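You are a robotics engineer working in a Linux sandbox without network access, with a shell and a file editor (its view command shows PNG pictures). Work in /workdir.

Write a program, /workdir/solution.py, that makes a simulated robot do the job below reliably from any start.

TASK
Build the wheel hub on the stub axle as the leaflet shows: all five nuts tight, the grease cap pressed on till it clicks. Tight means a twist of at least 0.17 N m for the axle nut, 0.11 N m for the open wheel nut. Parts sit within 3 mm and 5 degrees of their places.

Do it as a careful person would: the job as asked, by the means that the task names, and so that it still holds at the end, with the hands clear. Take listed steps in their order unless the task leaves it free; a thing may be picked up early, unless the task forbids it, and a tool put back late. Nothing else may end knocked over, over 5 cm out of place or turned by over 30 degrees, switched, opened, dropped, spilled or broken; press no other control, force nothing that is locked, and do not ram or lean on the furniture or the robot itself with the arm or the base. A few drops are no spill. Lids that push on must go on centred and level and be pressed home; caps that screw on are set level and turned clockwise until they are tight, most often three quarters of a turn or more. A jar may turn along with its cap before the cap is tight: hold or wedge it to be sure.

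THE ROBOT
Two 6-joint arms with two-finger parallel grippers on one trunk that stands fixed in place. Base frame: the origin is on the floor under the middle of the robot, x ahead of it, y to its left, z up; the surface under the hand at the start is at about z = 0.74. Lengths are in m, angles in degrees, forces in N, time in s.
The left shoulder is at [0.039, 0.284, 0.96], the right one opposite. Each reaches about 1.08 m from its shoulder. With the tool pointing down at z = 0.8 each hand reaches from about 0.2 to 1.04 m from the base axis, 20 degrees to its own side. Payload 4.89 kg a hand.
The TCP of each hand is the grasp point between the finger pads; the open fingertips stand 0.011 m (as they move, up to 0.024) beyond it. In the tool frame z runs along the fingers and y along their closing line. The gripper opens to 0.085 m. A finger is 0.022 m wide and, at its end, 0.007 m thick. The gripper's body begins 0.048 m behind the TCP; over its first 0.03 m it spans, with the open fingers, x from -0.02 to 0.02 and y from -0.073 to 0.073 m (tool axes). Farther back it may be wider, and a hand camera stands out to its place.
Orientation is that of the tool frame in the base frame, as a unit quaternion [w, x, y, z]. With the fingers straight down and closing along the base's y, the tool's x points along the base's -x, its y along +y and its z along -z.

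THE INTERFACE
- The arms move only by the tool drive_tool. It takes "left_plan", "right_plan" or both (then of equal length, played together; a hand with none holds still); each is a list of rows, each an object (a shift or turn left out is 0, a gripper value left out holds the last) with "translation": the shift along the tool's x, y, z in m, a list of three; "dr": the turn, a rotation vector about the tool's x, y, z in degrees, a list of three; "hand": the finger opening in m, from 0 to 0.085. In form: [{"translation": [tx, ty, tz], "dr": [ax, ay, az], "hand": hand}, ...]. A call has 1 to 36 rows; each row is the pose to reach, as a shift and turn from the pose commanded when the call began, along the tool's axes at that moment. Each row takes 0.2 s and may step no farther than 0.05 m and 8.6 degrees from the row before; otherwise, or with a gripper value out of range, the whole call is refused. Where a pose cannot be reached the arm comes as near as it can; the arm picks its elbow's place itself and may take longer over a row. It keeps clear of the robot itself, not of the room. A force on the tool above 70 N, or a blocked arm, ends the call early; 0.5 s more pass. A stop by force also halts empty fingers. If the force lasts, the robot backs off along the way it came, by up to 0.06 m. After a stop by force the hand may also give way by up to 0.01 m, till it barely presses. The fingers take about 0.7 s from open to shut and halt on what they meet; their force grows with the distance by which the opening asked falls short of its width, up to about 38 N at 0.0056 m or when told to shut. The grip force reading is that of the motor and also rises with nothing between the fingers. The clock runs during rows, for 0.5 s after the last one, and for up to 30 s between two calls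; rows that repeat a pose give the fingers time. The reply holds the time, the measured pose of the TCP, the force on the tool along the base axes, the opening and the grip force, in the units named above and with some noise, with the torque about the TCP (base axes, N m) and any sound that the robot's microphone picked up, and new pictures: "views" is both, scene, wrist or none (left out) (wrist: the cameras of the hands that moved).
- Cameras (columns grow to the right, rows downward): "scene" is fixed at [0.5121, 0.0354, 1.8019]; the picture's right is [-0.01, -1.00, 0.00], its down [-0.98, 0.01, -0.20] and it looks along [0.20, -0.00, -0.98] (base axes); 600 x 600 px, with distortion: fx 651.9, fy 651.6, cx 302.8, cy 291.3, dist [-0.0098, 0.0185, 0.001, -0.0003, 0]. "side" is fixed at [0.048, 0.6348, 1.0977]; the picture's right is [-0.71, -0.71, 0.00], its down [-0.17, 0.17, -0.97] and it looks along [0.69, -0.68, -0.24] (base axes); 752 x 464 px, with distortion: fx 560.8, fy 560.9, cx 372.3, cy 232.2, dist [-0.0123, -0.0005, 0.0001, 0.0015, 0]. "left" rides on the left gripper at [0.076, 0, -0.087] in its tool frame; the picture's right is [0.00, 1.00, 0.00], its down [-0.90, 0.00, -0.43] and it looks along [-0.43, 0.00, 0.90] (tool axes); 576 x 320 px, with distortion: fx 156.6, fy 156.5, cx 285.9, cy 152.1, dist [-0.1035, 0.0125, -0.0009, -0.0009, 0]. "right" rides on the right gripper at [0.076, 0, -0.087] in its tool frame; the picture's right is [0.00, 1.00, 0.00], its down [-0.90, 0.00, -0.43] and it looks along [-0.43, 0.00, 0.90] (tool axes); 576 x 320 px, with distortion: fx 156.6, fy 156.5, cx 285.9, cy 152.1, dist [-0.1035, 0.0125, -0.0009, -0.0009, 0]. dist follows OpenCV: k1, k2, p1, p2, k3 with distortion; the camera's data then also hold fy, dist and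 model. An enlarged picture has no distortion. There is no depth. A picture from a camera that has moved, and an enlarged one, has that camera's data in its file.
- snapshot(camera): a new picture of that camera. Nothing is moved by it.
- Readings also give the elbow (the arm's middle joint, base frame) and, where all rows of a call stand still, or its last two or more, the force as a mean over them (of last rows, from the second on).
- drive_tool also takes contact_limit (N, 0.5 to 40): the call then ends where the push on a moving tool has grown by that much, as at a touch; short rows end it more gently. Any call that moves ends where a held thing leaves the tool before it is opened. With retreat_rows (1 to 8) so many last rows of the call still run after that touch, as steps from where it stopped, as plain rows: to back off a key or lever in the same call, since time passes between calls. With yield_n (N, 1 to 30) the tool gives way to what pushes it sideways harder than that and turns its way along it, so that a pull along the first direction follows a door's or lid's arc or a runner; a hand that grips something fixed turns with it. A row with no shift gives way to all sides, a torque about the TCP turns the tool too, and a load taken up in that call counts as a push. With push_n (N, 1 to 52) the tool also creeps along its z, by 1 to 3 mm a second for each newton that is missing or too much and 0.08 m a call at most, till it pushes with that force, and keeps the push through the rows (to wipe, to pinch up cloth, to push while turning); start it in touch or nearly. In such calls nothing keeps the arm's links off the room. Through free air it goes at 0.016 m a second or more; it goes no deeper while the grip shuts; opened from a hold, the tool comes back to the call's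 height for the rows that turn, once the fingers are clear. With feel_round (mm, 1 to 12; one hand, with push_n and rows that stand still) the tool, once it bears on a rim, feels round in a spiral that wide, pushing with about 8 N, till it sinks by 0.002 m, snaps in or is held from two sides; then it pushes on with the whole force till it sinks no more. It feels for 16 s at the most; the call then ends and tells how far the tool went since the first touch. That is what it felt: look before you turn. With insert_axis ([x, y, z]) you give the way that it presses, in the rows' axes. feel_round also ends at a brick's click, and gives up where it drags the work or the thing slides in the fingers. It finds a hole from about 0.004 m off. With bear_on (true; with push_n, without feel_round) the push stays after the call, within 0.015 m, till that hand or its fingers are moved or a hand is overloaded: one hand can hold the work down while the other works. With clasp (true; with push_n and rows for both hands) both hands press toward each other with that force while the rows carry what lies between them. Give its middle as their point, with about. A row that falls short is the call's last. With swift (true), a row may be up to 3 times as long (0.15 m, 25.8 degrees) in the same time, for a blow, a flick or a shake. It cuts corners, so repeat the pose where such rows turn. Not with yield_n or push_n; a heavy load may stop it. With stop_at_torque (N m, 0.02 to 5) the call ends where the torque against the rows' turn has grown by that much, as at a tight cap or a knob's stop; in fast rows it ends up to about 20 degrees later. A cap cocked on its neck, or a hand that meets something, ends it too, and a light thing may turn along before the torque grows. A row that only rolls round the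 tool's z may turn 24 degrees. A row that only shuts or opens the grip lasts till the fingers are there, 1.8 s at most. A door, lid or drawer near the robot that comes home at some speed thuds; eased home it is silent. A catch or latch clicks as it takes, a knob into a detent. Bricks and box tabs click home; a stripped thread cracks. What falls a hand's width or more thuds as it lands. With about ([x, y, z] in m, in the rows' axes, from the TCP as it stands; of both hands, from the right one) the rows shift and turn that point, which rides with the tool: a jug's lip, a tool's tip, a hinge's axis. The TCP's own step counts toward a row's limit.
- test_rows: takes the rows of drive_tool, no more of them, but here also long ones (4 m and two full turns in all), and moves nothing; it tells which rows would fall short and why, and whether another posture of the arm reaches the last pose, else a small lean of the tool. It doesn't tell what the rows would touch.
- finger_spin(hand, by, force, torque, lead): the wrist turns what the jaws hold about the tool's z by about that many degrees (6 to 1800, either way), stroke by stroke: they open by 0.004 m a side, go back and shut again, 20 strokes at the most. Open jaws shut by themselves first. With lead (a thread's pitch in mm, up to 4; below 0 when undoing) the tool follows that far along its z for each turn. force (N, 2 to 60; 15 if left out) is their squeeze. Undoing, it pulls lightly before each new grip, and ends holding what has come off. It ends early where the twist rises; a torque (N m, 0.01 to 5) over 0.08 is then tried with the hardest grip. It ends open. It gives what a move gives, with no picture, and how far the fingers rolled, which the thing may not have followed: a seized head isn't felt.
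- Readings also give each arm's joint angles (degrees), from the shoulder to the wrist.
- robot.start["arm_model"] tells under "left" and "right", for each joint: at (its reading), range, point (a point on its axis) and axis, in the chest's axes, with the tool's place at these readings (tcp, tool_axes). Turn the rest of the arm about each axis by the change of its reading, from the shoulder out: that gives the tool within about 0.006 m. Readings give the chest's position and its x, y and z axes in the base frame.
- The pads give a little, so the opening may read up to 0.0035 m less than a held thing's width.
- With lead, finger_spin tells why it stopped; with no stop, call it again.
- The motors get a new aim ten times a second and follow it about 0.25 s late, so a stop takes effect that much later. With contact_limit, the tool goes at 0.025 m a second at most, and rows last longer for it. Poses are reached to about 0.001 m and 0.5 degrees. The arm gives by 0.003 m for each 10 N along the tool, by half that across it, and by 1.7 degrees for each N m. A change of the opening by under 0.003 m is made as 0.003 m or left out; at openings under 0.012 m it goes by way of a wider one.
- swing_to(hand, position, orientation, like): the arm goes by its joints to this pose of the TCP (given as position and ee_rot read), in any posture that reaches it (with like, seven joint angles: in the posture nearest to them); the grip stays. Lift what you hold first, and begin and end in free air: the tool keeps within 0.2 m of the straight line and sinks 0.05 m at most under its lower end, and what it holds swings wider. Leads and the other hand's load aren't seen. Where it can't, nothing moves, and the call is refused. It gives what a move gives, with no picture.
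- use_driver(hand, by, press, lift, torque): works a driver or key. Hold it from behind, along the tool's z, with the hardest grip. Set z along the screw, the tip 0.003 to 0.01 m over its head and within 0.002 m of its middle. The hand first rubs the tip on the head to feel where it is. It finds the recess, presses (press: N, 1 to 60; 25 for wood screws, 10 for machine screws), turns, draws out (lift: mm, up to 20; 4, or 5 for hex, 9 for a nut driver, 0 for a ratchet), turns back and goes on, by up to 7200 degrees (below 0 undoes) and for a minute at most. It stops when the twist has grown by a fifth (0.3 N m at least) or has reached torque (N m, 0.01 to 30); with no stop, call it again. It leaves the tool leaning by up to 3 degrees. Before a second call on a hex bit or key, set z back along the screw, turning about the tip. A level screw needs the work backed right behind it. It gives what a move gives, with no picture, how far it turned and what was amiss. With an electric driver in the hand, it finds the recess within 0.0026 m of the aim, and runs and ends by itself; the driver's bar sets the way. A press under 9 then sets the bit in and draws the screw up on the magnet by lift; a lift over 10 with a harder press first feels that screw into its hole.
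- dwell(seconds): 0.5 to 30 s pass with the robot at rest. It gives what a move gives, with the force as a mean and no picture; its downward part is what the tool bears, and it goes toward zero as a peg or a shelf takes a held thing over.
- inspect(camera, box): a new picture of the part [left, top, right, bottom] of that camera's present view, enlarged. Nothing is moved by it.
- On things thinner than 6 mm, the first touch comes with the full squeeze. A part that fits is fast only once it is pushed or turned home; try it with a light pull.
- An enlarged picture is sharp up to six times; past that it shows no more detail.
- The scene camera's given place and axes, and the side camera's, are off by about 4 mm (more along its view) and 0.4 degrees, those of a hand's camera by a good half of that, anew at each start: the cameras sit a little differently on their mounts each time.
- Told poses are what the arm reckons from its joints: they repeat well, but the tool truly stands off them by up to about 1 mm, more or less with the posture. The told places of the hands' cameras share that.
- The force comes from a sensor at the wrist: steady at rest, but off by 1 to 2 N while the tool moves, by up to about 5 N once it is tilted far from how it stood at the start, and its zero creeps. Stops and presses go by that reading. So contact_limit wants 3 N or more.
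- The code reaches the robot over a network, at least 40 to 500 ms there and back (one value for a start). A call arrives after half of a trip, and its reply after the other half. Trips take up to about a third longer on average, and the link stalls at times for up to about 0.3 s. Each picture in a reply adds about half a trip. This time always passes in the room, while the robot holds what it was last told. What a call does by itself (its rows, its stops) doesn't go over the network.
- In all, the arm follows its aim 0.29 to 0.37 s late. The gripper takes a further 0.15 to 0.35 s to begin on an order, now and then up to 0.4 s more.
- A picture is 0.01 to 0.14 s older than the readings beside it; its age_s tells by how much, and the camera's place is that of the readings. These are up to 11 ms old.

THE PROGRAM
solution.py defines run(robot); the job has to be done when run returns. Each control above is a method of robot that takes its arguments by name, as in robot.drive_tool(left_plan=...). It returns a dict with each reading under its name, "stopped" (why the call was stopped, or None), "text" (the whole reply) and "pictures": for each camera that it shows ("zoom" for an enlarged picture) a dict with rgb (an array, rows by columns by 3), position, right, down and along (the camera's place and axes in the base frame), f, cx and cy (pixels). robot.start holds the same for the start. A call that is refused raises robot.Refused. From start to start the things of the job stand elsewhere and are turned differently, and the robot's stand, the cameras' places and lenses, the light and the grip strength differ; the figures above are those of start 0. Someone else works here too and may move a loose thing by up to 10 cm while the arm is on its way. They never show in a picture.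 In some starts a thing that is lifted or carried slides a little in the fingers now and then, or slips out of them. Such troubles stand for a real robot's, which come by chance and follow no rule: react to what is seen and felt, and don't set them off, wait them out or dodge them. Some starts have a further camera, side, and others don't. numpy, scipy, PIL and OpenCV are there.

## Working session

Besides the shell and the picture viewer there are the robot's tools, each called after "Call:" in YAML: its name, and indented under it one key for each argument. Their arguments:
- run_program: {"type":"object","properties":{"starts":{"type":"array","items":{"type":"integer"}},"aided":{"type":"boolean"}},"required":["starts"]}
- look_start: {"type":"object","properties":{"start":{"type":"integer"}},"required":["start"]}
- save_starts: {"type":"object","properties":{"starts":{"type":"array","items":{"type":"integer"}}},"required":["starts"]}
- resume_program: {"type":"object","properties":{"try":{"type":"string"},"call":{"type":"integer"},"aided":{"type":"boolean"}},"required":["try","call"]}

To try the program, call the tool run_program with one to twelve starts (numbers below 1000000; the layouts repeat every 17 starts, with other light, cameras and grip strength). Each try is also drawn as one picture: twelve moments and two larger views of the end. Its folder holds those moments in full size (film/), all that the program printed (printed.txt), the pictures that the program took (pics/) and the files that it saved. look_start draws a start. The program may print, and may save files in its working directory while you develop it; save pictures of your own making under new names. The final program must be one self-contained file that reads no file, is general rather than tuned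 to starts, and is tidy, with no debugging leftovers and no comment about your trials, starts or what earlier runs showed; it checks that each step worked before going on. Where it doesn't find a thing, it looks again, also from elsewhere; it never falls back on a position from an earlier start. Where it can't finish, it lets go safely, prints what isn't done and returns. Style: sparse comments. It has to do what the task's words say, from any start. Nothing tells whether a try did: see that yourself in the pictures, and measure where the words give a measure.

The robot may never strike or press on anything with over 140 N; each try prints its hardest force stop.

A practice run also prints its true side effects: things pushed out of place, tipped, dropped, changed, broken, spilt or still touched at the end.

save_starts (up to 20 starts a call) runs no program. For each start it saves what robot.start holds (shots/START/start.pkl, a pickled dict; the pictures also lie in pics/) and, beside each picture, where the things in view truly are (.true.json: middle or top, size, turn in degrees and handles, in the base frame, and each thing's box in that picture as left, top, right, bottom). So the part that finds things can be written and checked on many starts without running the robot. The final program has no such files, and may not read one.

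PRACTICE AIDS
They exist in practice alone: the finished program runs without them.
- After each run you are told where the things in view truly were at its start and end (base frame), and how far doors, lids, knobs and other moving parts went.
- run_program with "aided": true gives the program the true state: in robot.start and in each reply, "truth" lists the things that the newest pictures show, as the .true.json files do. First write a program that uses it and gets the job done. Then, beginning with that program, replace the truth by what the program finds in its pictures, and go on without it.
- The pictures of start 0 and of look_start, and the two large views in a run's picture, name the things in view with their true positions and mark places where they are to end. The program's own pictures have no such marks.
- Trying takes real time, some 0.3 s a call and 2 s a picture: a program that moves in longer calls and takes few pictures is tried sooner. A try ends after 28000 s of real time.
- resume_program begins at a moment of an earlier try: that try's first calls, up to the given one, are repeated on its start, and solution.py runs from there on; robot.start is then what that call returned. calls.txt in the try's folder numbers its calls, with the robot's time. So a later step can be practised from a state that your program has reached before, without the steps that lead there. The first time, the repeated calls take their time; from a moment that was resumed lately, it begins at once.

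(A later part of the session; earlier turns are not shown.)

```bash
cd /workdir && cat dev/build.py && cat src/a_shapes.py && cat src/dbg.py
```

```text
import sys,glob,re
final='final' in sys.argv[1:]
extra=[a for a in sys.argv[1:] if a.endswith('.py')]
out=''
for f in sorted(glob.glob('/workdir/src/[a-z]_*.py')):
    out+=open(f).read()
if final:
    out='\n'.join(l for l in out.split('\n') if not l.rstrip().endswith('#D'))
    out=re.sub(r'\n{4,}','\n\n\n',out); out=re.sub(r'\n\n\n(?= )','\n\n',out).rstrip()+'\n'
else:
    out+=open('/workdir/src/dbg.py').read()
    open('/workdir/dev/lib.py','w').write(out)
    for e in extra: out+='\n\n'+open(e).read()
if 'lib' not in sys.argv[1:]: open('/workdir/solution.py','w').write(out)
compile(out,'solution.py','exec')
"""Builds the trailer hub on its stub axle: one hand fits the parts, the other fetches far ones."""
from itertools import chain, product

import cv2
import numpy as np
from scipy.spatial.transform import Rotation

MM = 1e-3
UP = np.array([0.0, 0.0, 1.0])
DOWN = np.diag([-1.0, 1.0, -1.0])
SIDE_ON = 0.4


def unit(v):
    return v / np.maximum(np.linalg.norm(v, axis=-1, keepdims=True), 1e-12)


def turned(rotvec):
    return Rotation.from_rotvec(rotvec).as_matrix()


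def rotvec_of(R):
    return Rotation.from_matrix(R).as_rotvec()


def about_z(degrees):
    return turned(np.radians(degrees) * UP)


def bearing_of(v):
    return np.degrees(np.arctan2(v[1], v[0]))


def wrapped(angle, period=360):
    return (angle + period / 2) % period - period / 2


def swing(a, b):
    """The shortest rotation vector that takes direction a to direction b."""
    axis = np.cross(a, b)
    return unit(axis) * np.arctan2(np.linalg.norm(axis), a @ b)


def angle_between(a, b):
    return np.degrees(np.arccos(np.clip(a @ b, -1, 1)))


def gap(a, b):
    """The level distance between points."""
    return np.linalg.norm((a - b)[..., :2], axis=-1)


# Shapes are given in mm, from the middle of their underside. An edge row is a point and its direction.

def ring(radius, z, at=(0, 0), count=None):
    count = count or int(np.clip(4 * radius, 20, 100))
    a = np.arange(count) * 2 * np.pi / count
    c, s = np.cos(a), np.sin(a)
    return np.c_[(at[0] + radius * c) * MM, (at[1] + radius * s) * MM, np.full(count, z * MM), -s, c, 0 * a]


def line(a, b, count):
    a, b = np.array(a, float), np.array(b, float)
    return np.c_[np.linspace(a, b, count) * MM, np.tile(unit(b - a), (count, 1))]


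def polygon(sides, flat, z, count, at=(0, 0), turn=0):
    half = 0.8 * flat * np.tan(np.pi / sides)
    side = line((flat, -half, z), (flat, half, z), count)
    turns = [about_z(turn + 360 * k / sides) for k in range(sides)]
    return np.vstack([np.c_[side[:, :3] @ R.T + np.r_[at, 0] * MM, side[:, 3:] @ R.T] for R in turns])


def hexagon_edges(flat, bore, height):
    return [polygon(6, flat, height, 8), polygon(6, flat, 0, 5), ring(bore, height, count=36)]


class Shape:
    """Edges to match in pictures, and tubes (bore, radius, bottom, top, x, y) that hide and obstruct."""

    def __init__(self, name, edges, tubes, walls=(), sides=0, period=0, grip=(0, 0), reversible=True):
        self.name, self.sides, self.period, self.reversible = name, sides, period, reversible
        self.width, self.grip_height = np.array(grip) * MM
        self.edges = np.vstack(edges)
        self.tubes = np.array([tuple(t) + (0, 0)[:6 - len(t)] for t in tubes]) * MM
        self.walls = [tuple(w) + (0, 0)[:5 - len(w)] for w in walls]
        self.height = self.tubes[:, 3].max()
        self.radius = self.width / np.sqrt(3) if sides == 6 else np.hypot(*self.edges[:, :2].T).max()

    def outline(self, eye):
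        """All edges, with those of the flats and the outlines of round walls (radius, bottom, top, x, y) from eye."""
        rows, side_on = [self.edges], abs(unit(eye)[2]) < SIDE_ON
        if self.sides == 6:
            for k in range(6):
                foot = about_z(30 + 60 * k) @ [self.width / MM / np.sqrt(3), 0, 0]
                rows.append(line(foot + 2 * UP, foot + (self.height / MM - 2) * UP, 14 if side_on else 5))
        for radius, low, high, x, y in self.walls:
            sight = eye[:2] / MM - (x, y)
            spread = np.degrees(np.arccos(min(1, radius / max(np.hypot(*sight), 1e-6))))
            for sign in (-1, 1):
                foot = about_z(bearing_of(sight) + sign * spread) @ [radius, 0, 0] + (x, y, 0)
                rows.append(line(foot + low * UP, foot + high * UP, high - low if side_on else 12))
        return np.vstack(rows)

    def distance(self, points):
        """Roughly how far the points lie outside the shape; below 0 inside."""
        z, distances = points[..., 2], []
        for bore, radius, low, high, x, y in self.tubes:
            flat = points[..., :2] - (x, y)
            r = outer = np.hypot(flat[..., 0], flat[..., 1])
            if self.sides:
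                a = np.arange(self.sides) * 2 * np.pi / self.sides
                outer = (flat @ [np.cos(a), np.sin(a)]).max(-1)
            distances.append(np.max([bore - r if bore else outer - radius, outer - radius, low - z, z - high], 0))
        return np.min(distances, 0)

    def contains(self, points):
        inside = (np.abs(points) < (self.radius, self.radius, self.height)).all(-1)
        inside[inside] = self.distance(points[inside]) < -1e-4
        return inside


class Easel(Shape):
    """A card that leans back over its foot."""

    def __init__(self, name, length, depth, height, lean):
        self.size, self.lean = np.array([depth / 2, length / 2, height]) * MM, np.radians(lean)
        top = height * np.tan(self.lean) - depth / 2
        corners = [(-depth / 2, length / 2, 0), (-depth / 2, -length / 2, 0),
                   (top, -length / 2, height), (top, length / 2, height)]
        super().__init__(name, [line(corners[k - 1], corners[k], 40) for k in range(4)], [(0, 0, 0, height)])

    def distance(self, points):
        front = points[..., 2] * np.sin(self.lean) - (points[..., 0] + self.size[0]) * np.cos(self.lean)
        return np.maximum(front, (np.abs(points) - self.size).max(-1))


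STUDS = [(70, 0), (0, 70), (-70, 0), (0, -70)]
BOLTS = [(x, y) for x in (-50.2, 50.2) for y in (-50.2, 50.2)]
RIM = ring(84.15, 0, (-70, 0), 400)

LEAFLET = Easel('leaflet', 420, 193, 265, 29.3)
PEG = Shape('peg', [polygon(4, 29.8, 8, 16), polygon(4, 29.8, 0, 16), ring(6, 23)],
            [(0, 29.8, 0, 8), (0, 11, 0, 17), (0, 5, 0, 23)], sides=4, period=90)
PLATE = Shape('plate', [polygon(4, 59.5, 9.8, 15)], [(0, 60, 0, 9.8)] + [(0, 5, 0, 13.4) + at for at in BOLTS],
              sides=4)
AXLE = Shape('stub axle',
             [ring(6.45, 108.6, count=40), ring(30, 15.8), ring(21, 30.8), ring(14, 40), PLATE.edges]
             + [polygon(6, 4.85, 13.45, 3, at, 30) for at in BOLTS],
             [(0, 30, 0, 15.8), (0, 21, 0, 30.8), (0, 14, 0, 40), (0, 10.2, 0, 88), (0, 8.1, 0, 106.5),
              (0, 6.4, 0, 108.6)], period=180)
BEARING = Shape('bearing',
                [ring(r, z, count=60) for r in (11.25, 14.2, 20, 22.5) for z in (0, 14)]
                + [ring(23.5, 1, count=40)],
                [(10, 23.5, 1, 13), (11.2, 22.5, 0, 14)], walls=[(23.5, 2, 12)], grip=(47, 7))
SPACER = Shape('spacer', [ring(14, 22), ring(11.25, 22), ring(14, 0), ring(11.25, 0)],
               [(11.2, 14, 0, 22), (10.2, 14, 1, 21)], walls=[(14, 2, 20)], grip=(28, 8))
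HUB = Shape('hub',
            [ring(84.15, 22.3), ring(26.73, 52, count=50), ring(24.75, 52, count=70), ring(28.9, 44, count=50),
             ring(28.9, 22.3, count=50), ring(18.84, 35.7)] + [ring(4.44, 44.8, at) for at in STUDS],
            [(18.8, 84.1, 15, 22.3), (18.8, 28.9, 0, 35.7), (23.6, 28.9, 0, 44), (23.6, 26.7, 0, 50.7),
             (24.7, 26.7, 0, 52)] + [(0, 5.7, 22, 43) + at for at in STUDS],
            walls=[(5.8, 24, 42) + at for at in STUDS], period=90, grip=(58, 30), reversible=False)
STUD = Shape('stud', [ring(4.44, 22.5, count=30), ring(5.8, 0, count=30), RIM[RIM[:, 0] > 0.009]],
             [(0, 5.7, 0, 21), (0, 4.4, 0, 22.5)], walls=[(5.8, 2, 20)])
WASHER = Shape('washer', [ring(17.05, 3.5), ring(9.1, 3.5), ring(17.05, 0, count=40)], [(9, 17.05, 0, 3.5)],
               grip=(34, -1))
AXLE_NUT = Shape('axle nut', hexagon_edges(12, 8.3, 14), [(8.3, 12, 0, 14)], sides=6, period=60, grip=(24, 4))
CAP = Shape('grease cap', [ring(28.9, 29.5), ring(30, 27.4), ring(30, 0), ring(28.3, 0)],
            [(26.8, 30, 0, 27.4), (0, 28.7, 27, 29.5), (0, 18, 27, 32)], walls=[(30, 2, 25)], grip=(60, 12),
            reversible=False)
WHEEL_NUT = Shape('wheel nut', hexagon_edges(9.5, 6.3, 19), [(6.3, 9.5, 0, 19)], sides=6, period=60, grip=(19, 9))


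def fingertip(opening):
    """How far the fingertips stand beyond the TCP."""
    return np.interp(opening, np.array([19, 28, 38, 47, 60, 73, 85]) * MM,
                     np.array([24.2, 23.7, 22.7, 21.4, 18.9, 15.4, 11]) * MM)


class Gripper:
    """The gripper at one opening, as boxes (x, x, y, y, z, z) in the tool frame, mirrored in y."""

    radius = height = 0.08

    def __init__(self, opening):
        self.opening = opening
        self.half, self.tip = w, tip = opening / 2 / MM, fingertip(opening) / MM
        self.boxes = np.array([(-11.2, 11.2, w - 0.5, w + 7, tip - 38, tip),
                               (-7.5, 7.5, w, w + 14, tip - 38, tip - 6),
                               (-18, 18, w - 3, w + 26, tip - 55, tip - 37),
                               (-18, 18, 0, 55 + 0.43 * w, -80, tip - 52),
                               (-40, 45, 0, 45, -240, -72),
                               (40, 100, 0, 20, -125, -74)]) * MM

    def contains(self, points):
        inside = np.abs(points[..., 0]) < 0.018
        p = points[inside]
        p[:, 1] = np.abs(p[:, 1])
        inside[inside] = np.any([((p > box[::2]) & (p < box[1::2])).all(-1) for box in self.boxes[:4]], 0)
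        return inside

    def outline(self, eye):
        rows, tip = [], self.tip - 0.3
        for s in (-1, 1):
            y = s * self.half
            rows += [line((-5, y, tip), (5, y, tip), 14),
                     line((-11.17, y, tip - 7), (-11.17, y, tip - 33), 24),
                     line((11.1, y + s * 6.26, tip - 5), (11.1, y + s * 6.26, tip - 12), 10),
                     line((10.1, y + s * 2, tip - 2.6), (10.1, y + s * 5.5, tip - 2.6), 10)]
        return np.vstack(rows)

    def surface(self):
        grids = []
        for box in self.boxes:
            spacing = 0.008 if box[4] > -0.05 else 0.014
            axes = [np.linspace(a, b, 2 + int((b - a) / spacing)) for a, b in box.reshape(3, 2)]
            grid = np.stack(np.meshgrid(*axes), -1).reshape(-1, 3)
            grids.append(grid[((grid == box[::2]) | (grid == box[1::2])).any(1)])
        half = np.vstack(grids)
        return np.vstack([half, half * (1, -1, 1)])


class Body:
    """A shape at a pose; match tells how well a picture bore that pose out."""

    def __init__(self, shape, p, R=None, match=0.0):
        self.shape, self.match = shape, match
        self.p, self.R = np.array(p, float), np.eye(3) if R is None else R

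    def world(self, points):
        return np.asarray(points) @ self.R.T + self.p

    def local(self, points):
        return (points - self.p) @ self.R

    def relative_to(self, frame):
        return Body(self.shape, frame.local(self.p), frame.R.T @ self.R, self.match)

    def carried_by(self, frame):
        return Body(self.shape, frame.world(self.p), frame.R @ self.R, self.match)

    def distance(self, points):
        return self.shape.distance(self.local(points))

    def shifted(self, by):
        return Body(self.shape, self.p + by, self.R, self.match)

    def turned(self, R):
        """The body turned about its middle."""
        return Body(self.shape, self.middle + R @ (self.p - self.middle), R @ self.R, self.match)

    def resting_on(self, place):
        """The body as it is turned, with its middle over the place and its lowest edge at that height."""
        return self.shifted(place - np.r_[self.middle[:2], self.lowest])

    @property
    def lowest(self):
        _, radius, low, high, x, y = self.shape.tubes.T
        centres = [self.world(np.c_[x, y, z])[:, 2] for z in (low, high)]
        rims = np.min(centres) if self.shape.sides else np.min(centres - radius * np.hypot(*self.R[2, :2]))
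        return min(rims, self.world(self.shape.edges[:, :3])[:, 2].min())

    @property
    def highest(self):
        return 2 * self.middle[2] - self.lowest

    @property
    def middle(self):
        return self.world(UP * self.shape.height / 2)

    @property
    def yaw(self):
        return bearing_of(self.R[:, 0])

    @property
    def axis(self):
        """The direction that has to point up."""
        return self.R[:, 2] * (-1 if self.shape.reversible and self.R[2, 2] < 0 else 1)

    @property
    def tilt(self):
        return angle_between(self.axis, UP)

    @property
    def lies(self):
        return 45 < self.tilt < 135

    @property
    def narrowest(self):
        """The least width at which level fingers can hold the body."""
        return min(self.shape.width, self.shape.height) if self.lies else self.shape.width

    def span(self, across):
        return self.shape.width if self.shape is HUB else np.ptp(self.world(self.shape.edges[:, :3]) @ across)

    def squared(self, across):
        """The body as fingers that close along that line will turn it: its side or its ends to the pads."""
        along = self.axis @ across
        axis = across * np.sign(along) if abs(along) > 0.72 else unit(self.axis - along * across)
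        return self.turned(turned(swing(self.axis, axis)))

    def __repr__(self):  #D
        lean = np.degrees(swing(UP, self.R[:, 2] * np.sign(self.R[2, 2])))[:2]  #D
        return f'<{getattr(self.shape, "name", "tool")} {np.round(self.p * 1000, 1)} yaw {self.yaw:.1f} lean {lean.round(1)} m {self.match:.2f}>'  #D


import pickle
np.set_printoptions(suppress=True, precision=2, linewidth=200)
_N = [0]
def count(): return f'{_N[0]:04d}'
_LOG = []
def out(*a):
    if not _LOG: _LOG.append(open('log.txt', 'w'))
    print(*a, file=_LOG[0], flush=True)
def log(*a): out('   ', *a)
def keep(view, tag=''):
    s = dict(rgb=cv2.imencode('.png', view.rgb)[1], f=view.f, cx=view.centre[0], cy=view.centre[1], eye=view.eye, axes=view.axes)
    if hasattr(view, 'tool'): s.update(p=view.tool.p, R=view.tool.R, w=view.tool.shape.half * 2e-3)
    pickle.dump(s, open(f'view_{count()}{tag}.pkl', 'wb'))
def trace(h, name, a, r):
    _N[0] += 1
    if name == 'inspect': return
    opts = {k: v for k, v in a.items() if 'plan' not in k}
    plan = a.get(h.side + '_plan')
    extra = [l for l in r['text'].split('\n') if not l.startswith(('time', 'left_', 'right_', 'chest', 'left joints allow', 'right joints allow'))]
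    if name == 'test_rows':
        out(f'[{_N[0]}] test_rows', r['text'][:200]); return
    t = h.tool; yaw, lean = h.angles(t.p, t.R)
    out(f'[{_N[0]}] {r.get("time")} {h.side[0].upper()} {name[:6]}', f'n{len(plan)}' if plan else '', f'h{plan[-1]["hand"]*1000:.0f}' if plan and 'hand' in plan[-1] else '', opts or '', (t.p * 1000).round(1), f'yaw {yaw:.1f}', np.degrees(lean[:2]).round(1),
          'F', np.array(r.get(h.side + '_mean force', h.reading('force'))).round(1), 'T', h.reading('wrist_torque'), f'w {h.width*1000:.1f} g {h.reading("gripper_force")}', ' | '.join(extra).replace('the force on the tool changed by as much as was asked', 'CONTACT').split('; the commanded')[0])

def hook(builder, steps): return steps
def other_fitter(B): return B.fitter
def _pack(b): return b and (b.shape.name if b.shape else None, b.p, b.R, b.match)
def _unpack(t): return t and Body(next((v for v in globals().values() if isinstance(v, Shape) and v.name == t[0]), None), *t[1:])
def dump_state(B, tag):
    b = B.bench
    pickle.dump(dict(tag=tag, level=b.level, extent=b.extent, axle=_pack(b.axle), leaflet=_pack(b.leaflet), loose=[_pack(x) for x in b.loose], fitted=[_pack(x) for x in b.fitted],
        err=B.scene_error, hands=[(_pack(h.mount), _pack(h.load)) for h in B.hands]), open(f'state_{count()}.pkl', 'wb'))
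def load_state(B, path):
    s = pickle.load(open(path, 'rb')); b = B.bench
    b.level, b.extent, b.axle, b.leaflet = s['level'], s['extent'], _unpack(s['axle']), _unpack(s['leaflet'])
    b.loose, b.fitted, B.scene_error = [_unpack(x) for x in s['loose']], [_unpack(x) for x in s['fitted']], s['err']
    if hasattr(B, 'hands'):
        for h, (m, l) in zip(B.hands, s['hands']): h.mount, h.load = _unpack(m), _unpack(l)
```

```bash
cd /workdir && cat src/b_vision.py src/c_hand.py
```

```text
class View:
    """An undistorted picture with its camera's pose, and the matching of shapes to its edges."""

    def __init__(self, picture, eye, axes, blockers=()):
        self.rgb, self.eye, self.axes, self.blockers = picture['rgb'], eye, axes, list(blockers)
        self.f, self.centre = picture['f'], np.array([picture['cx'], picture['cy']])
        self.image = cv2.GaussianBlur(np.sqrt(self.rgb.astype(np.float32) + 12) * 20, (0, 0), 0.9)
        gx, gy = (cv2.Sobel(self.image, cv2.CV_32F, dx, 1 - dx, scale=0.25) for dx in (1, 0))
        power = (gx * gx + gy * gy).sum(2)
        self.grain = max(1.5, float(np.sqrt(np.median(power))))
        self.directions = (np.dstack([(gx * gx - gy * gy).sum(2), (2 * gx * gy).sum(2)])
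                           / (power + (4 * self.grain) ** 2)[..., None])

    def pixel(self, points):
        q = (points - self.eye) @ self.axes
        return q[..., :2] / np.maximum(q[..., 2:], 1e-3) * self.f + self.centre

    def ray(self, pixels):
        flat = (pixels - self.centre) / self.f
        return np.concatenate([flat, np.ones_like(flat[..., :1])], -1) @ self.axes.T

    def at_height(self, pixels, z):
        rays = self.ray(np.asarray(pixels, float))
        return self.eye + rays * (z - self.eye[2]) / rays[..., 2:]

    def shows(self, points, border=3):
        pixels = self.pixel(points)
        return ((pixels > border) & (pixels < np.array(self.rgb.shape[1::-1]) - 1 - border)).all(-1)

    def metres_per_pixel(self, point):
        return (point - self.eye) @ self.axes[:, 2] / self.f

    @staticmethod
    def sample(image, pixels):
        pixels = pixels.astype(np.float32)
        return cv2.remap(image, pixels[..., 0], pixels[..., 1], cv2.INTER_LINEAR)

    def unhidden(self, points, bodies):
        clear, sights = self.shows(points), unit(self.eye - points)
        for body in list(bodies) + self.blockers:
            size = np.hypot(body.shape.radius, body.shape.height)
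            near = clear & (np.linalg.norm(np.cross(body.p - points, sights), axis=1) < size)
            if near.any():
                far = np.linalg.norm(body.p - points[near], axis=1).max() + size
                steps = np.geomspace(6e-4, min(far, 0.33), 40 if far < 0.1 else 56)[:, None]
                rays = body.local(points[near])[:, None] + steps * (sights[near] @ body.R)[:, None]
                clear[near] = ~body.shape.contains(rays).any(1)
        return clear

    def visible_edges(self, body, others=()):
        """The edge points in sight; those of an end face that is seen as a line are thinned out."""
        eye, solid = body.local(self.eye), isinstance(body.shape, Shape)
        edges = body.shape.outline(eye)
        edges = edges[self.unhidden(body.world(edges[:, :3]), [body] * solid + list(others))]
        if solid and abs(unit(eye)[2]) < SIDE_ON:
            across = unit(np.cross(UP, eye))
            cells = np.c_[np.round(edges[:, :3] @ across / (1.5 * MM)), edges[:, 2]]
            edges = edges[np.sort(np.unique(cells, axis=0, return_index=True)[1])]
        return edges

    def project_edges(self, body, edges):
        points = body.world(edges[:, :3])
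        pixels = self.pixel(points)
        return pixels, unit(self.pixel(points + 1e-4 * edges[:, 3:] @ body.R.T) - pixels)

    def search(self, poses, shifts, step, others=(), count=1):
        """The best few of the given poses under the given shifts, by how the picture's edges run."""
        blur = max(1.0, 0.6 * step / self.metres_per_pixel(poses[0].p))
        field = cv2.GaussianBlur(self.directions, (0, 0), blur)
        scores = np.zeros((len(poses), len(shifts)))
        moves = (shifts @ self.axes).astype(np.float32)
        for i, body in enumerate(poses):
            edges = self.visible_edges(body, others)
            if len(edges) < 20:
                continue
            edges = edges[::1 + len(edges) // (260 if len(shifts) * len(poses) < 30000 else 110)]
            _, t = self.project_edges(body, edges)
            wanted = np.c_[t[:, 1] ** 2 - t[:, 0] ** 2, -2 * t[:, 0] * t[:, 1]]
            wanted = np.float32((wanted - wanted.mean(0)) / max(0.6, np.sqrt(wanted.var(0).sum()))).ravel()
            points = ((body.world(edges[:, :3]) - self.eye) @ self.axes).astype(np.float32)
            for k in range(0, len(shifts), 4000):
                x, y, z = (points[:, j] + moves[k:k + 4000, j, None] for j in range(3))
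                scale = np.float32(self.f) / np.maximum(z, 1e-3)
                seen = cv2.remap(field, x * scale + float(self.centre[0]), y * scale + float(self.centre[1]),
                                 cv2.INTER_LINEAR)
                scores[i, k:k + 4000] = seen.reshape(len(x), -1) @ wanted / len(edges)
        which, scores, best = scores.argmax(0), scores.max(0), []
        while len(best) < count and (not best or scores.max() > 0.12):
            k = np.argmax(scores)
            body = poses[which[k]]
            best.append(Body(body.shape, body.p + shifts[k], body.R, scores[k]))
            scores[np.linalg.norm(shifts - shifts[k], axis=1) < 0.01] = 0
        return best

    def busy(self, points, radius, earlier=None):
        """Which of the points have edges near them, or new ones since an earlier picture."""
        size = 1 + 2 * int(radius / self.metres_per_pixel(points[len(points) // 2]))
        edges = np.linalg.norm(self.directions, axis=2)
        if earlier:
            edges = np.float32((edges > 0.6) & (np.linalg.norm(self.directions - earlier.directions, axis=2) > 0.6))
        density = cv2.blur(edges, (size, size))
        least = 1.4 * MM / radius if earlier else np.clip(1.5 * np.median(density), 0.08, 0.2)
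        u, v = np.clip(self.pixel(points), 0, np.array(density.shape[::-1]) - 1).astype(int).T
        return self.shows(points) & (density[v, u] > least)

    def edge_planes(self, body, edges, reach):
        """For each edge point, the plane through the eye and the picture's edge beside it."""
        pixels, t = self.project_edges(body, edges)
        normal = np.c_[t[:, 1], -t[:, 0]]
        k = np.arange(-reach - 2, reach + 3)
        across = pixels[:, None] + k[:, None] * normal[:, None]
        profile = np.mean([self.sample(self.image, across + d * t[:, None]) for d in (-1.5, 0, 1.5)], 0)
        slope = np.linalg.norm(profile[:, 2:] - profile[:, :-2], axis=2)
        before, here, after, k = slope[:, :-2], slope[:, 1:-1], slope[:, 2:], k[2:-2]
        peaks = (here > before) & (here >= after) & (here > 2.5 * self.grain)
        i = np.arange(len(edges)), np.argmax(peaks * np.sqrt(here) * np.exp(-(k / reach) ** 2), 1)
        bend = np.minimum(before[i] - 2 * here[i] + after[i], -1e-6)
        hits = pixels + (k[i[1]] + np.clip((before[i] - after[i]) / bend / 2, -0.5, 0.5))[:, None] * normal
        return unit(np.cross(self.ray(hits), self.ray(hits + t))), peaks[i]

    def fit(self, body, shift_spread, turn_spread, others=(), reaches=(6, 4, 3, 2, 2)):
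        """Refines a pose; the spreads (m, degrees, by base axis) say how far it may be off."""
        start, body = body, Body(body.shape, body.p, body.R)
        stiffness = 4 / np.r_[np.ones(3) * shift_spread, np.radians(np.ones(3) * turn_spread)] ** 2
        scale = self.metres_per_pixel(body.p)
        for reach in reaches:
            edges = self.visible_edges(body, others)
            if len(edges) < 20:
                return Body(body.shape, body.p, body.R)
            planes, found = self.edge_planes(body, edges, reach)
            for _ in range(4):
                arms = edges[:, :3] @ body.R.T
                error = ((arms + body.p - self.eye) * planes).sum(1) / scale
                J = np.c_[planes, np.cross(arms, planes)] / scale
                weight = found / (1 + (4 * error / reach) ** 2)
                strayed = np.r_[body.p - start.p, rotvec_of(body.R @ start.R.T)]
                step = -np.linalg.solve(J.T @ (J * weight[:, None]) + np.diag(stiffness),
                                        J.T @ (weight * error) + stiffness * strayed)
                body.p, body.R = body.p + step[:3], turned(step[3:]) @ body.R
            body.match = float(np.mean(found & (np.abs(error) < 1.2)))
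        return body

    def refine(self, body, margin, span, others=(), height_spread=0.002, lean_spread=0.3):
        """Searches closely round a pose, and fits the best one."""
        step = max(0.6 * MM, margin / 15, self.metres_per_pixel(body.p))
        poses = yaws(body, min(span, body.shape.period), np.degrees(1.5 * step / body.shape.radius))
        best = self.search(poses, lattice(step, margin, margin), step, others)[0]
        return self.fit(best, (0.003, 0.003, height_spread), (lean_spread, lean_spread, 8), others)

    def draw(self, bodies, name, others=()):  #D
        im = self.rgb[:, :, ::-1].copy()  #D
        for b in bodies:  #D
            for u in self.pixel(b.world(self.visible_edges(b, others)[:, :3])):  #D
                im[int(round(u[1])), int(round(u[0]))] = (0, 255, 0)  #D
        cv2.putText(im, name, (3, 14), 0, 0.5, (0, 255, 255), 1)  #D
        cv2.imwrite(f'dbg_{name}.jpg', im, [1, 92])  #D
        return im  #D


def lattice(step, x, y, z=0.0):
    axes = [np.arange(-round(r / step), round(r / step) + 1) * step for r in (x, y, z)]
    return np.stack(np.meshgrid(*axes), -1).reshape(-1, 3)


def yaws(body, span, step):
    """The body, and its like at other turns about its axis."""
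    count = max(1, round(span / np.clip(step, 1.5, 8)))
    return [Body(body.shape, body.p, body.R @ about_z(span * ((k + 0.5) / count - 0.5))) for k in range(count)]


def standing(shape):
    return yaws(Body(shape, np.zeros(3)), shape.period, 8)


def lying(shape):
    """The ways in which a part lies on its side after a fall."""
    body = Body(shape, np.zeros(3), turned((0, np.pi / 2, 0)))
    turns = range(0, 180 if shape.reversible else 360, 10) if shape not in (HUB, WASHER) else ()
    return [body.turned(about_z(a)).resting_on(np.zeros(3)) for a in turns]


def upside_down(shape):
    return [Body(shape, np.zeros(3), DOWN).resting_on(np.zeros(3))] if shape is CAP else []


def leaning(shape):
    """The ways in which a part stands with one side on something else."""
    return [body.turned(turned(about_z(a) @ [np.radians(lean), 0, 0])).resting_on(np.zeros(3))
            for body in standing(shape)[::3] for lean in (12, 25) for a in range(0, 360, 30)]


def camera_axes(picture):
    u, _, vt = np.linalg.svd(np.array([picture['right'], picture['down'], picture['along']]).T)
    return u @ vt


def raw_pixels(lens, eye, axes, points):
    """Where points lie in a camera's own, distorted picture."""
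    q = (points - eye) @ axes
    flat = q[:, :2] / np.maximum(q[:, 2:], 1e-3)
    r2 = np.minimum((flat ** 2).sum(1, keepdims=True), 6)
    k1, k2 = lens.get('dist', (0, 0))[:2]
    return flat * (1 + k1 * r2 + k2 * r2 ** 2) * lens['f'] + (lens['cx'], lens['cy'])


def box_round(lens, pixels):
    """A box of the picture's proportions round the pixels, enlarging six times at most."""
    size = np.array(lens['rgb'].shape[1::-1], float)
    low, high = pixels.min(0), pixels.max(0)
    half = size * np.clip(((high - low) / size).max(), 1 / 6, 1) / 2
    middle = np.clip((low + high) / 2, half, size - half)
    return [int(round(v)) for v in np.r_[middle - half, middle + half]]


def tile_boxes(lens, pixels):
    """Overlapping boxes that show all the pixels three times enlarged."""
    size = np.array(lens['rgb'].shape[1::-1], float)
    pixels = pixels[((pixels > 0) & (pixels < size)).all(1)]
    if not len(pixels):
        return []
    span, high = size / 3, pixels.max(0)
    low = np.minimum(pixels.min(0), size - span)
    counts = np.maximum(1, np.ceil((high - low - span) / (0.75 * span)) + 1).astype(int)
    lefts, tops = (np.linspace(low[i], max(low[i], high[i] - span[i]), counts[i]) for i in (0, 1))
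    corners = [np.array([u, v]) for u in lefts for v in tops]
    return [[int(v) for v in np.r_[c, c + span]] for c in corners
            if (np.abs(pixels - c - span / 2) < 0.4 * span).all(1).any()]


CAMERA_AT = np.array([0.0757, 0.0, -0.0867])
CAMERA_AXES = camera_axes({'right': (0, 1, 0), 'down': (-0.9023, 0, -0.431), 'along': (-0.431, 0, 0.9023)})
OPEN = 0.085
PLAY = 0.013
CAMERA_SIDE_LEAN = np.radians(36)
HULL = np.vstack([Gripper(OPEN).surface(), Gripper(0).surface()])


class Setback(Exception):
    """Something went wrong that a fresh look and another try may mend."""


def attitude(yaw, lean=(0, 0, 0)):
    """The tool pointing down, turned by yaw and then leaned by a rotation vector."""
    return turned(lean) @ about_z(yaw) @ DOWN


def righting(load):
    """The tool's attitude, at yaw 0, that stands its load up or at least lays it down."""
    axis = load.carried_by(Body(None, np.zeros(3), DOWN)).axis
    lean = swing(axis, UP if axis[2] > 0.55 else unit(axis * (1, 1, 0)) if axis[2] > -0.83 else -UP)
    return attitude(0, lean * min(1, CAMERA_SIDE_LEAN / max(-lean[1], 1e-6)))


class Hand:
    """One arm with its gripper and camera; load is the held part, in the tool's frame."""

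    def __init__(self, robot, readings, side):
        self.robot, self.readings, self.side = robot, readings, side
        self.lens = robot.start['pictures'].get(side) or robot.snapshot(camera=side)['pictures'][side]
        self.sign = 1 if side == 'left' else -1
        self.base = np.array([0.06, 0.42 * self.sign, 0.96])
        self.rest = np.array([0.32, 0.55 * self.sign, 1.0])
        self.mount = Body(None, CAMERA_AT, CAMERA_AXES)
        self.aim, self.load, self.sounds = self.tool, None, []

    def call(self, name, **arguments):
        try:
            reply = getattr(self.robot, name)(**arguments)
        except self.robot.Refused as refusal:
            raise Setback(f'{name} was refused: {refusal}') from refusal
        self.readings.update(reply)
        self.sounds.append(str(reply.get('heard')))
        trace(self, name, arguments, reply)  #D
        return reply

    def reading(self, name):
        return np.array(self.readings[f'{self.side}_{name}'])

    @property
    def width(self):
        return float(self.reading('grip_width'))

    @property
    def tool(self):
        R = Rotation.from_quat(np.roll(self.reading('ee_rot'), -1)).as_matrix()
        return Body(Gripper(self.width), self.reading('position'), R)

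    @property
    def held(self):
        return self.load.carried_by(self.tool)

    @property
    def hull(self):
        return HULL if self.load is None else np.vstack([HULL, self.load.world(self.load.shape.edges[:, :3])])

    def heading(self, p):
        """The yaw at which the wrist is in the middle of its range, with the hand at p."""
        reach = max(gap(p, self.base), 0.15)
        return bearing_of(p - self.base) + np.degrees(np.arcsin(0.127 / reach)) * self.sign

    def wrist(self, p, R):
        """Where the three wrist joints are for a pose; None if the arm can't take it with ease."""
        last = p - 0.242 * R[:, 2]
        ahead, aside, _ = about_z(self.heading(last)).T
        link = unit(np.cross(R[:, 2], aside))
        first = last - 0.1 * link
        stretch = np.hypot((first - self.base) @ ahead, first[2] - self.base[2])
        roll = max(angle_between(-link, R[:, 0]), abs(self.angles(p, R)[0] - self.heading(p)))
        if stretch < 0.8 and roll < 165:
            return np.array([last, first, first + 0.127 * self.sign * aside])

    def reaches(self, p):
        return self.wrist(p, attitude(self.heading(p))) is not None

    def angles(self, p, R):
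        lean = swing(-UP, R[:, 2])
        yaw = bearing_of((turned(-lean) @ R @ DOWN)[:, 0])
        return self.heading(p) + wrapped(yaw - self.heading(p)), lean

    def effort(self, pose):
        """How unwelcome a pose is, in degrees of lean."""
        (yaw, lean), now = self.angles(pose.p, pose.R), self.angles(self.aim.p, self.aim.R)[0]
        return np.degrees(np.linalg.norm(lean)) + 0.03 * abs(yaw - self.heading(pose.p)) + 0.02 * abs(yaw - now)

    def holding(self, place, yaw):
        """The tool's pose at that yaw in which the load rests on the place, upright if it can."""
        R = about_z(yaw) @ righting(self.load)
        load = self.load.carried_by(Body(None, np.zeros(3), R))
        return Body(Gripper(self.width + PLAY), load.resting_on(place).p - load.p, R)

    def rows(self, p, R, step):
        tool = self.aim
        (yaw0, lean0), (yaw1, lean1) = self.angles(tool.p, tool.R), self.angles(p, R)
        turn = abs(yaw1 - yaw0) + np.degrees(np.linalg.norm(lean1 - lean0))
        count = max(1, int(np.ceil(max(np.linalg.norm(p - tool.p) / step, turn / 8))))
        return [(tool.p + s * (p - tool.p), attitude(yaw0 + s * (yaw1 - yaw0), lean0 + s * (lean1 - lean0)))
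                for s in np.arange(1, count + 1) / count]

    def plan(self, poses, opening=None):
        grip = {} if opening is None else {'hand': float(np.clip(opening, 0, OPEN))}
        return {f'{self.side}_plan': [
            {'translation': self.aim.local(p).tolist(), 'dr': np.degrees(rotvec_of(self.aim.R.T @ R)).tolist(), **grip}
            for p, R in poses]}

    def drive(self, poses, opening=None, **options):
        """Plays the poses, and keeps track of the commanded pose, from which the next rows count."""
        reply = self.call('drive_tool', **self.plan(poses, opening), **options)
        (p, R), tool = poses[-1], self.tool
        shift, turn = tool.p - p, rotvec_of(tool.R @ R.T)
        if reply['stopped'] or np.linalg.norm(shift) > 2 * MM or np.linalg.norm(turn) > np.radians(1):
            self.aim = tool
        else:
            self.aim = Body(None, p + shift / 4, turned(turn / 4) @ R)
        if self.load and (self.width < 0.002 or 'left the tool' in str(reply['stopped'])):
            name, self.load = self.load.shape.name, None
            raise Setback(f'the {name} slipped out of the fingers')
        return reply

    def move(self, p, R=None, step=0.04, opening=None, **options):
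        """Goes straight to a pose; tells whether it got there without a stop."""
        p, R = np.array(p, float), self.aim.R if R is None else R
        poses = self.rows(p, R, step)
        for _ in range(len(poses) // 30):
            if self.drive(poses[:30], opening, **options)['stopped']:
                return False
            poses = self.rows(p, R, step)
        return not self.drive((poses + poses[-1:])[:36], opening, **options)['stopped']

    def stay(self, rows, opening=None, **options):
        reply = self.call('drive_tool', **self.plan([(self.aim.p, self.aim.R)] * rows, opening), **options)
        if 'push_n' in options or reply['stopped']:
            self.aim = self.tool
        return reply

    def shut(self):
        self.stay(1, 0)
        self.stay(1)

    def release(self):
        self.load = None
        self.stay(1, max(self.width + PLAY, 0.03))

    def view(self, points=None, box=None):
        """An enlarged picture of the points from the hand's camera."""
        tool = self.tool
        box = box or box_round(self.lens, self.pixels(points))
        picture = self.call('inspect', camera=self.side, box=box)['pictures']['zoom']
        tool.R = camera_axes(picture) @ CAMERA_AXES.T
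        camera = self.mount.carried_by(tool)
        view = View(picture, camera.p, camera.R, [tool])
        view.tool = tool
        keep(view)  #D
        return view

    def pixels(self, points):
        camera = self.mount.carried_by(self.tool)
        return raw_pixels(self.lens, camera.p, camera.R, points)

    def view_of(self, body, margin, rise=0.0):
        rim = ring((body.shape.radius + margin) / MM, 0, count=12)[:, :3]
        return self.view(body.world(np.vstack([rim - UP * margin / 2,
                                               rim + UP * (body.shape.height + margin / 2 + rise)])))

    def calibrate(self):
        """Finds how the camera sits on the hand from the open fingers in its picture; tells the best match yet."""
        tool = self.tool
        view = self.view(tool.world(tool.shape.outline(None)[:, :3] * (1, 1.3, 1)))
        tool, view.blockers = view.tool, []
        seen = view.search([tool], lattice(1.5 * MM, 0.009, 0.009, 0.012) @ view.axes.T, 1.5 * MM)[0]
        seen = view.fit(seen, 0.005, 0.3)
        view.draw([seen], f'{count()}_fingers')  #D
        if seen.match > max(0.85, self.mount.match):
            self.mount = Body(None, view.eye, view.axes, seen.match).relative_to(seen)
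        log('mount', self.side, (self.mount.p - CAMERA_AT) * 1000, np.degrees(rotvec_of(self.mount.R @ CAMERA_AXES.T)), seen.match)  #D
        return self.mount.match

    def look_at_load(self):
        """Measures how the part sits between the fingers."""
        view = self.view_of(self.held, 0.008)
        guess, across = self.load.carried_by(view.tool), view.tool.R[:, 1]
        for reach, leans in ((0.002, [0]), (0.012, range(-24, 25, 6))):
            poses = [pose.turned(turned(np.radians(a) * across)) for a in leans
                     for pose in yaws(guess, min(guess.shape.period, 12), 3)]
            start = view.search(poses, lattice(MM, reach, 0.002, reach) @ view.tool.R.T, MM)[0]
            seen = view.fit(start, 0.003, 4)
            if angle_between(seen.R[:, 2], guess.R[:, 2]) < 2:
                seen = view.fit(seen.turned(turned(swing(seen.R[:, 2], guess.R[:, 2]))), 0.002, (0.1, 0.1, 4))
            log('load', self.load, '->', seen.relative_to(view.tool))  #D
            view.draw([seen], f'{count()}_load')  #D
            if seen.match > (0.8 if reach < 0.01 else 0.6):
                self.load = seen.relative_to(view.tool)
                return
        raise Setback(f'the {guess.shape.name} sits askew in the fingers')
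```

```bash
cd /workdir && cat src/d_bench.py
```

```text
TABLE = 0.74
AREA = np.array([0.78, 0.05, TABLE]), (0.36, 0.52)
LEAFLET_AREA = np.array([1.1, 0.1, TABLE]), (0.25, 0.4)
PARTS = {BEARING: 2, SPACER: 1, HUB: 1, WASHER: 1, AXLE_NUT: 1, CAP: 1, WHEEL_NUT: 4, PEG: 1}
SURE, DOUBTFUL = 0.72, 0.45
FLANGE_TOP, PEG_SHOULDER = 22.3 * MM, 17 * MM
ASIDE = 0.122


def studs_of(hub):
    return [Body(STUD, hub.world(about_z(a) @ [0.07, 0, FLANGE_TOP]), hub.R @ about_z(a)) for a in range(0, 360, 90)]


def clearance(points, bodies, enough=0.02, radius=0.0):
    """How far balls round the points are from the bodies; room to the leaflet, whose place is less sure, counts half."""
    least = enough
    for body in bodies:
        reach = body.shape.radius + body.shape.height / 2 + radius + 2 * enough
        near = np.linalg.norm(points - body.middle, axis=1) < reach
        if near.any():
            least = min(least, (body.distance(points[near]).min() - radius) / (2 if body.shape is LEAFLET else 1))
    return least


def square_yaws(part):
    """The tool's yaws at which the pads lie flat on a part."""
    if part.tilt < 8:
        return part.yaw + np.arange(30, 390, 60) if part.shape.sides else np.arange(0, 360, 10)
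    return bearing_of(part.axis) + np.arange(0, 360, 10 if part.tilt > 150 else 90 if part.lies else 180)


def grips(part, turns, most_skew, offsets=(0,)):
    """Poses in which to take a part, grouped by the tilt that it will still have when it is set down."""
    shape, upright, groups = part.shape, part.tilt < 8, {}
    for skew in np.radians(np.arange(-most_skew, most_skew + 1, 9)):
        height = shape.grip_height if skew == 0 or shape is HUB else -0.005 if shape is WASHER else 0.003
        if part.lies:
            height = max(0.003, shape.radius - 0.016)
        elif not upright:
            height = part.middle[2] - part.lowest - shape.height / 2 + min(height, 0.003)
        pad = np.r_[part.middle[:2], part.lowest + height + 0.01 * np.cos(skew) + 0.0112 * abs(np.sin(skew))]
        for yaw in turns:
            R = attitude(yaw) @ turned((0, skew, 0))
            pose = Body(Gripper(part.span(R[:, 1]) + PLAY + (0 if upright else 0.002)),
                        pad - R[:, 2] * (fingertip(part.narrowest) - 0.01), R)
            load = part.squared(R[:, 1]).relative_to(pose)
            tilt = load.carried_by(Body(None, np.zeros(3), righting(load))).tilt
            groups.setdefault(10 * round(tilt / 10), []).extend(pose.shifted(np.cross(R[:, 1], UP) * s) for s in offsets)
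    return sorted(groups.items())


class Bench:
    """What is known to stand on the table."""

    def __init__(self):
        self.level = TABLE
        self.axle = self.leaflet = self.extent = None
        self.loose, self.fitted, self.phantoms, self.blocked = [], [], [], []

    @property
    def hub(self):
        return next((b for b in self.fitted if b.shape is HUB), None)

    @property
    def fixtures(self):
        plate = self.axle and Body(PLATE, self.axle.p, self.axle.R)
        return [b for b in (self.axle, plate, self.leaflet) if b] + self.fitted

    def around(self, part=None):
        return [b for b in self.fixtures + self.loose if b is not part]

    def left_over(self, shape):
        return PARTS[shape] - sum(b.shape is shape for b in self.fitted)

    def turn_hub(self, number, p):
        """Follows the hub, with its nuts, to where that stud is now."""
        turn = about_z(bearing_of(p - self.hub.p) - 90 * number - self.hub.yaw)
        for body in self.fitted:
            if body.shape in (HUB, WHEEL_NUT):
                body.p, body.R = self.axle.p + turn @ (body.p - self.axle.p), turn @ body.R

    def follow_hub(self, views):
        """Measures the fitted hub's turn in the picture that shows most of it; tells whether it could."""
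        hub = self.hub
        view = max(views, key=lambda v: v.shows(hub.world(HUB.edges[:, :3])).sum())
        seen = view.refine(hub, 0.003, 90, [b for b in self.fitted if b.shape in (CAP, WHEEL_NUT)])
        log('hub', hub, '->', seen); view.draw([seen], f'{count()}_turn')  #D
        if seen.match > 0.6:
            self.turn_hub(0, hub.p + seen.R[:, 0])
        return seen.match > 0.6

    def ground(self, points):
        """The points, dropped on the table, the axle's plate, the peg's foot or the fitted hub's flange."""
        z = np.full(len(points), self.level)
        for body in self.around():
            if body.shape in (PLATE, PEG):
                _, half, _, top = body.shape.tubes[0, :4]
                z[np.abs(body.local(points)[:, :2]).max(1) < half] = self.level + top
        if self.hub:
            z[(gap(points, self.hub.p) < HUB.radius) & (points[:, 2] > self.hub.p[2])] = self.hub.p[2] + FLANGE_TOP
        return np.c_[points[:, :2], z]

    def scan(self, view, poses, places, step, count):
        """Fits to the likeliest few of the poses, tried at all the places."""
        if not len(places):
            return []
        middle = view.at_height(np.array(view.rgb.shape[1::-1]) / 2, self.level)
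        peaks = view.search([b.shifted(middle) for b in poses], places - middle, step, count=count)
        others = [b for b in self.fixtures if b.shape is not poses[0].shape]
        return [view.refine(b, 1.2 * step, 90 if b.shape is HUB else 12, others, 0.004)
                for b in peaks if b.match > 0.15]

    def find_large(self, view, shape, span, area=AREA):
        step = 0.004 if shape.radius < 0.1 else 0.008
        places = lattice(step, *area[1]) + area[0]
        found = self.scan(view, yaws(Body(shape, np.zeros(3)), span, np.degrees(step / shape.radius)),
                          places[view.shows(places, -150)], step, 4)
        best = max(found, key=lambda b: b.match, default=None)
        log('large', best, [round(b.match, 2) for b in found])  #D
        return best if best and best.match > 0.65 else None

    def spot(self, view, poses, earlier=None):
        """What a picture shows of the given poses of small things; where it has changed, a fainter likeness will do."""
        step = 0.002
        places = lattice(step, *AREA[1]) + AREA[0]
        places = self.ground(np.vstack([places, places[gap(places, self.axle.p) < HUB.radius] + 0.1 * UP]))
        places = places[view.shows(places, 10)]
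        places = places[view.busy(places, 0.015, earlier) | view.busy(places, 0.033, earlier)] if len(places) else places
        places = places[view.unhidden(places + 0.005 * UP, filter(None, (self.leaflet, self.hub)))]
        for body in self.loose:
            if self.trust(body) > SURE and body.shape is not PEG:
                places = places[gap(places, body.middle) > body.shape.radius + 0.005]
        found = []
        for group in filter(None, poses):
            room = min(group[0].shape.radius, 0.02 if group[0].tilt < 45 else 0.007) + 0.024
            found += self.scan(view, group, places[gap(places, self.axle.p) > room], step, 6)
        for body in found:
            body.match *= min(1, 1.5 * view.unhidden(body.world(body.shape.edges[:, :3]), self.fixtures).mean())
            if earlier:
                body.match = max(body.match, 0.3 + body.match / 2)
        return [b for b in found if b.match > DOUBTFUL and view.shows(b.world(b.shape.edges[:, :3])).mean() > 0.9]

    def trust(self, body):
        """A candidate's match, less for each time that a close look found nothing there."""
        return body.match - 0.25 * sum(b.shape is body.shape and gap(b.middle, body.middle) < 0.012 for b in self.phantoms)

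    def take_stock(self, candidates):
        """Keeps the best candidates, as many of each kind as there are, and none that overlap."""
        self.loose = []
        for body in sorted(candidates, key=lambda b: -self.trust(b) - 4 * b.shape.radius):
            rivals = [b for b in self.loose + self.fitted if {b.shape, body.shape} != {PEG, WASHER}]
            rivals += [stud for b in rivals if b.shape is HUB for stud in studs_of(b)]
            apart = all(gap(b.middle, body.middle) > 0.7 * max(min(b.shape.radius, 0.035), body.shape.radius) + 0.006
                        for b in rivals)
            if apart and sum(b.shape is body.shape for b in self.loose) < self.left_over(body.shape):
                self.loose.append(body.resting_on(self.ground(body.middle[None])[0]))
        log('stock', *[f'{b.shape.name}({b.middle[0]*1000:.0f},{b.middle[1]*1000:.0f},{b.lowest*1000:.0f}{" T" if b.tilt > 20 else ""} {b.match:.2f})' for b in self.loose])  #D
        for peg in [b for b in self.loose if b.shape is PEG]:
            self.loose = [Body(WASHER, peg.p + UP * PEG_SHOULDER, match=b.match)
                          if b.shape is WASHER and gap(b.p, peg.p) < 0.012 else b for b in self.loose]

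    def unfound(self):
        return [shape for shape in PARTS if shape is not PEG
                and sum(b.shape is shape and self.trust(b) > SURE for b in self.loose) < self.left_over(shape)]

    def way_out(self, pose, part):
        """The shortest level move, along the fingers' faces, that takes them and a part from under the flange."""
        if not (part and self.hub and part.lowest < self.hub.p[2] and gap(part.middle, self.axle.p) < 0.15):
            return np.zeros(3)
        points = np.vstack([pose.world(pose.shape.surface()), part.world(part.shape.edges[:, :3])])
        points = points[points[:, 2] < self.hub.p[2] + FLANGE_TOP]
        along = unit(np.cross(pose.R[:, 1], UP))
        moves = np.outer(np.arange(0, 0.07, 0.012), along * np.sign(along @ (part.middle - self.axle.p)))
        return next((out for out in moves if gap(points + out, self.axle.p).min() > HUB.radius + 0.006), moves[-1])

    def room(self, hand, pose, part=None):
        """How well the hand clears everything but the part on its way to a pose; below 0 if it can't go."""
        joints = hand.wrist(pose.p, pose.R)
        if joints is None:
            return -1.0
        out, surface = self.way_out(pose, part), pose.shape.surface()
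        if hand.wrist(np.r_[(pose.p + out)[:2], self.level + 0.17], pose.R) is None:
            return -1.0
        points, others = pose.world(surface), self.around(part)
        if part:
            points[:, 2] = np.maximum(points[:, 2], part.lowest + 0.005)
            sight = np.linspace(part.middle, pose.world(CAMERA_AT) + out + 0.045 * UP, 40)
            if self.hub and clearance(sight, [self.hub]) < 0:
                return -1.0
        way = [out * s for s in (0, 1 / 3, 2 / 3) if out.any()] + [out + UP * h for h in (0, 0.02, 0.04, 0.06)]
        return min(clearance(np.vstack([points + shift for shift in way]), others),
                   clearance(points, [part] if part else []) + 0.01,
                   clearance(joints, others, radius=0.06), joints[:, 2].min() - self.level - 0.06,
                   points[surface[:, 2] < -0.02, 2].min() - self.level)

    def roomiest(self, hand, poses, part=None):
        """The pose that best combines ease and room, with its cost; None if there is no room at all."""
        best, least = None, np.inf
        for effort, pose in sorted(((hand.effort(pose), pose) for pose in poses), key=lambda pair: pair[0]):
            if effort > least:
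                break
            room = self.room(hand, pose, part)
            cost = effort + 2.5 * max(0, 12 - room / MM)
            if room > 2 * MM and cost < least:
                best, least = pose, cost
                best.room = room  #D
        return best, least

    def grip(self, hand, part, to_mount):
        """The best pose in which to take a part, and its cost; only to shift it, the fingers may be well askew."""
        square = square_yaws(part)
        if to_mount:
            kinds = [(square, 18 if part.shape is WASHER else 0)] if part.tilt < 8 else []
        else:
            askew = (0, 15, 30, 45) if len(square) < 10 else (0,)
            kinds = [(square, 63)] + [(np.union1d(square - a, square + a), 63, (-0.005, 0, 0.005)) for a in askew]
        for rank, kind in enumerate(kinds):
            for tilt, poses in grips(part, *kind):
                pose, cost = self.roomiest(hand, poses, part)
                if pose:
                    return pose, cost + tilt + 200 * rank
        return None, np.inf

    def hindrances(self, hands, part):
        """The loose parts, nearest first, without which one of the hands would get at a part."""
        loose = self.loose
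        near = [b for b in loose if b is not part and b.shape not in (PEG, WASHER)
                and gap(b.middle, part.middle) < 0.1 + b.shape.radius]
        self.loose = [b for b in loose if b not in near]
        freed = near and any(self.grip(hand, part, False)[0] for hand in hands)
        self.loose = loose
        return sorted(near, key=lambda b: gap(b.middle, part.middle) - b.shape.radius) if freed else []

    def free_places(self, shape, near, hand):
        """Places for a part that the given hand reaches squarely, the roomy and near ones first."""
        low, high = self.extent
        places = lattice(0.015, *(high - low) / 2) + np.r_[(low + high) / 2, self.level]
        places = places[(gap(places, hand.base) < 0.87) & (gap(places, self.axle.p) > ASIDE + shape.radius + 0.003)]
        rooms = [b.distance(places) - 0.03 if b.shape is LEAFLET else gap(places, b.middle) - b.shape.radius
                 for b in self.around()] + [gap(places, p) - 0.05 for p in self.blocked]
        room = np.min(rooms + [gap(places, self.axle.p) - 0.11], 0) - shape.radius
        cost = gap(places, near) + 10 * np.maximum(0, 0.04 - room)
        return [places[k] for k in np.argsort(cost) if room[k] > 0.012]
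```

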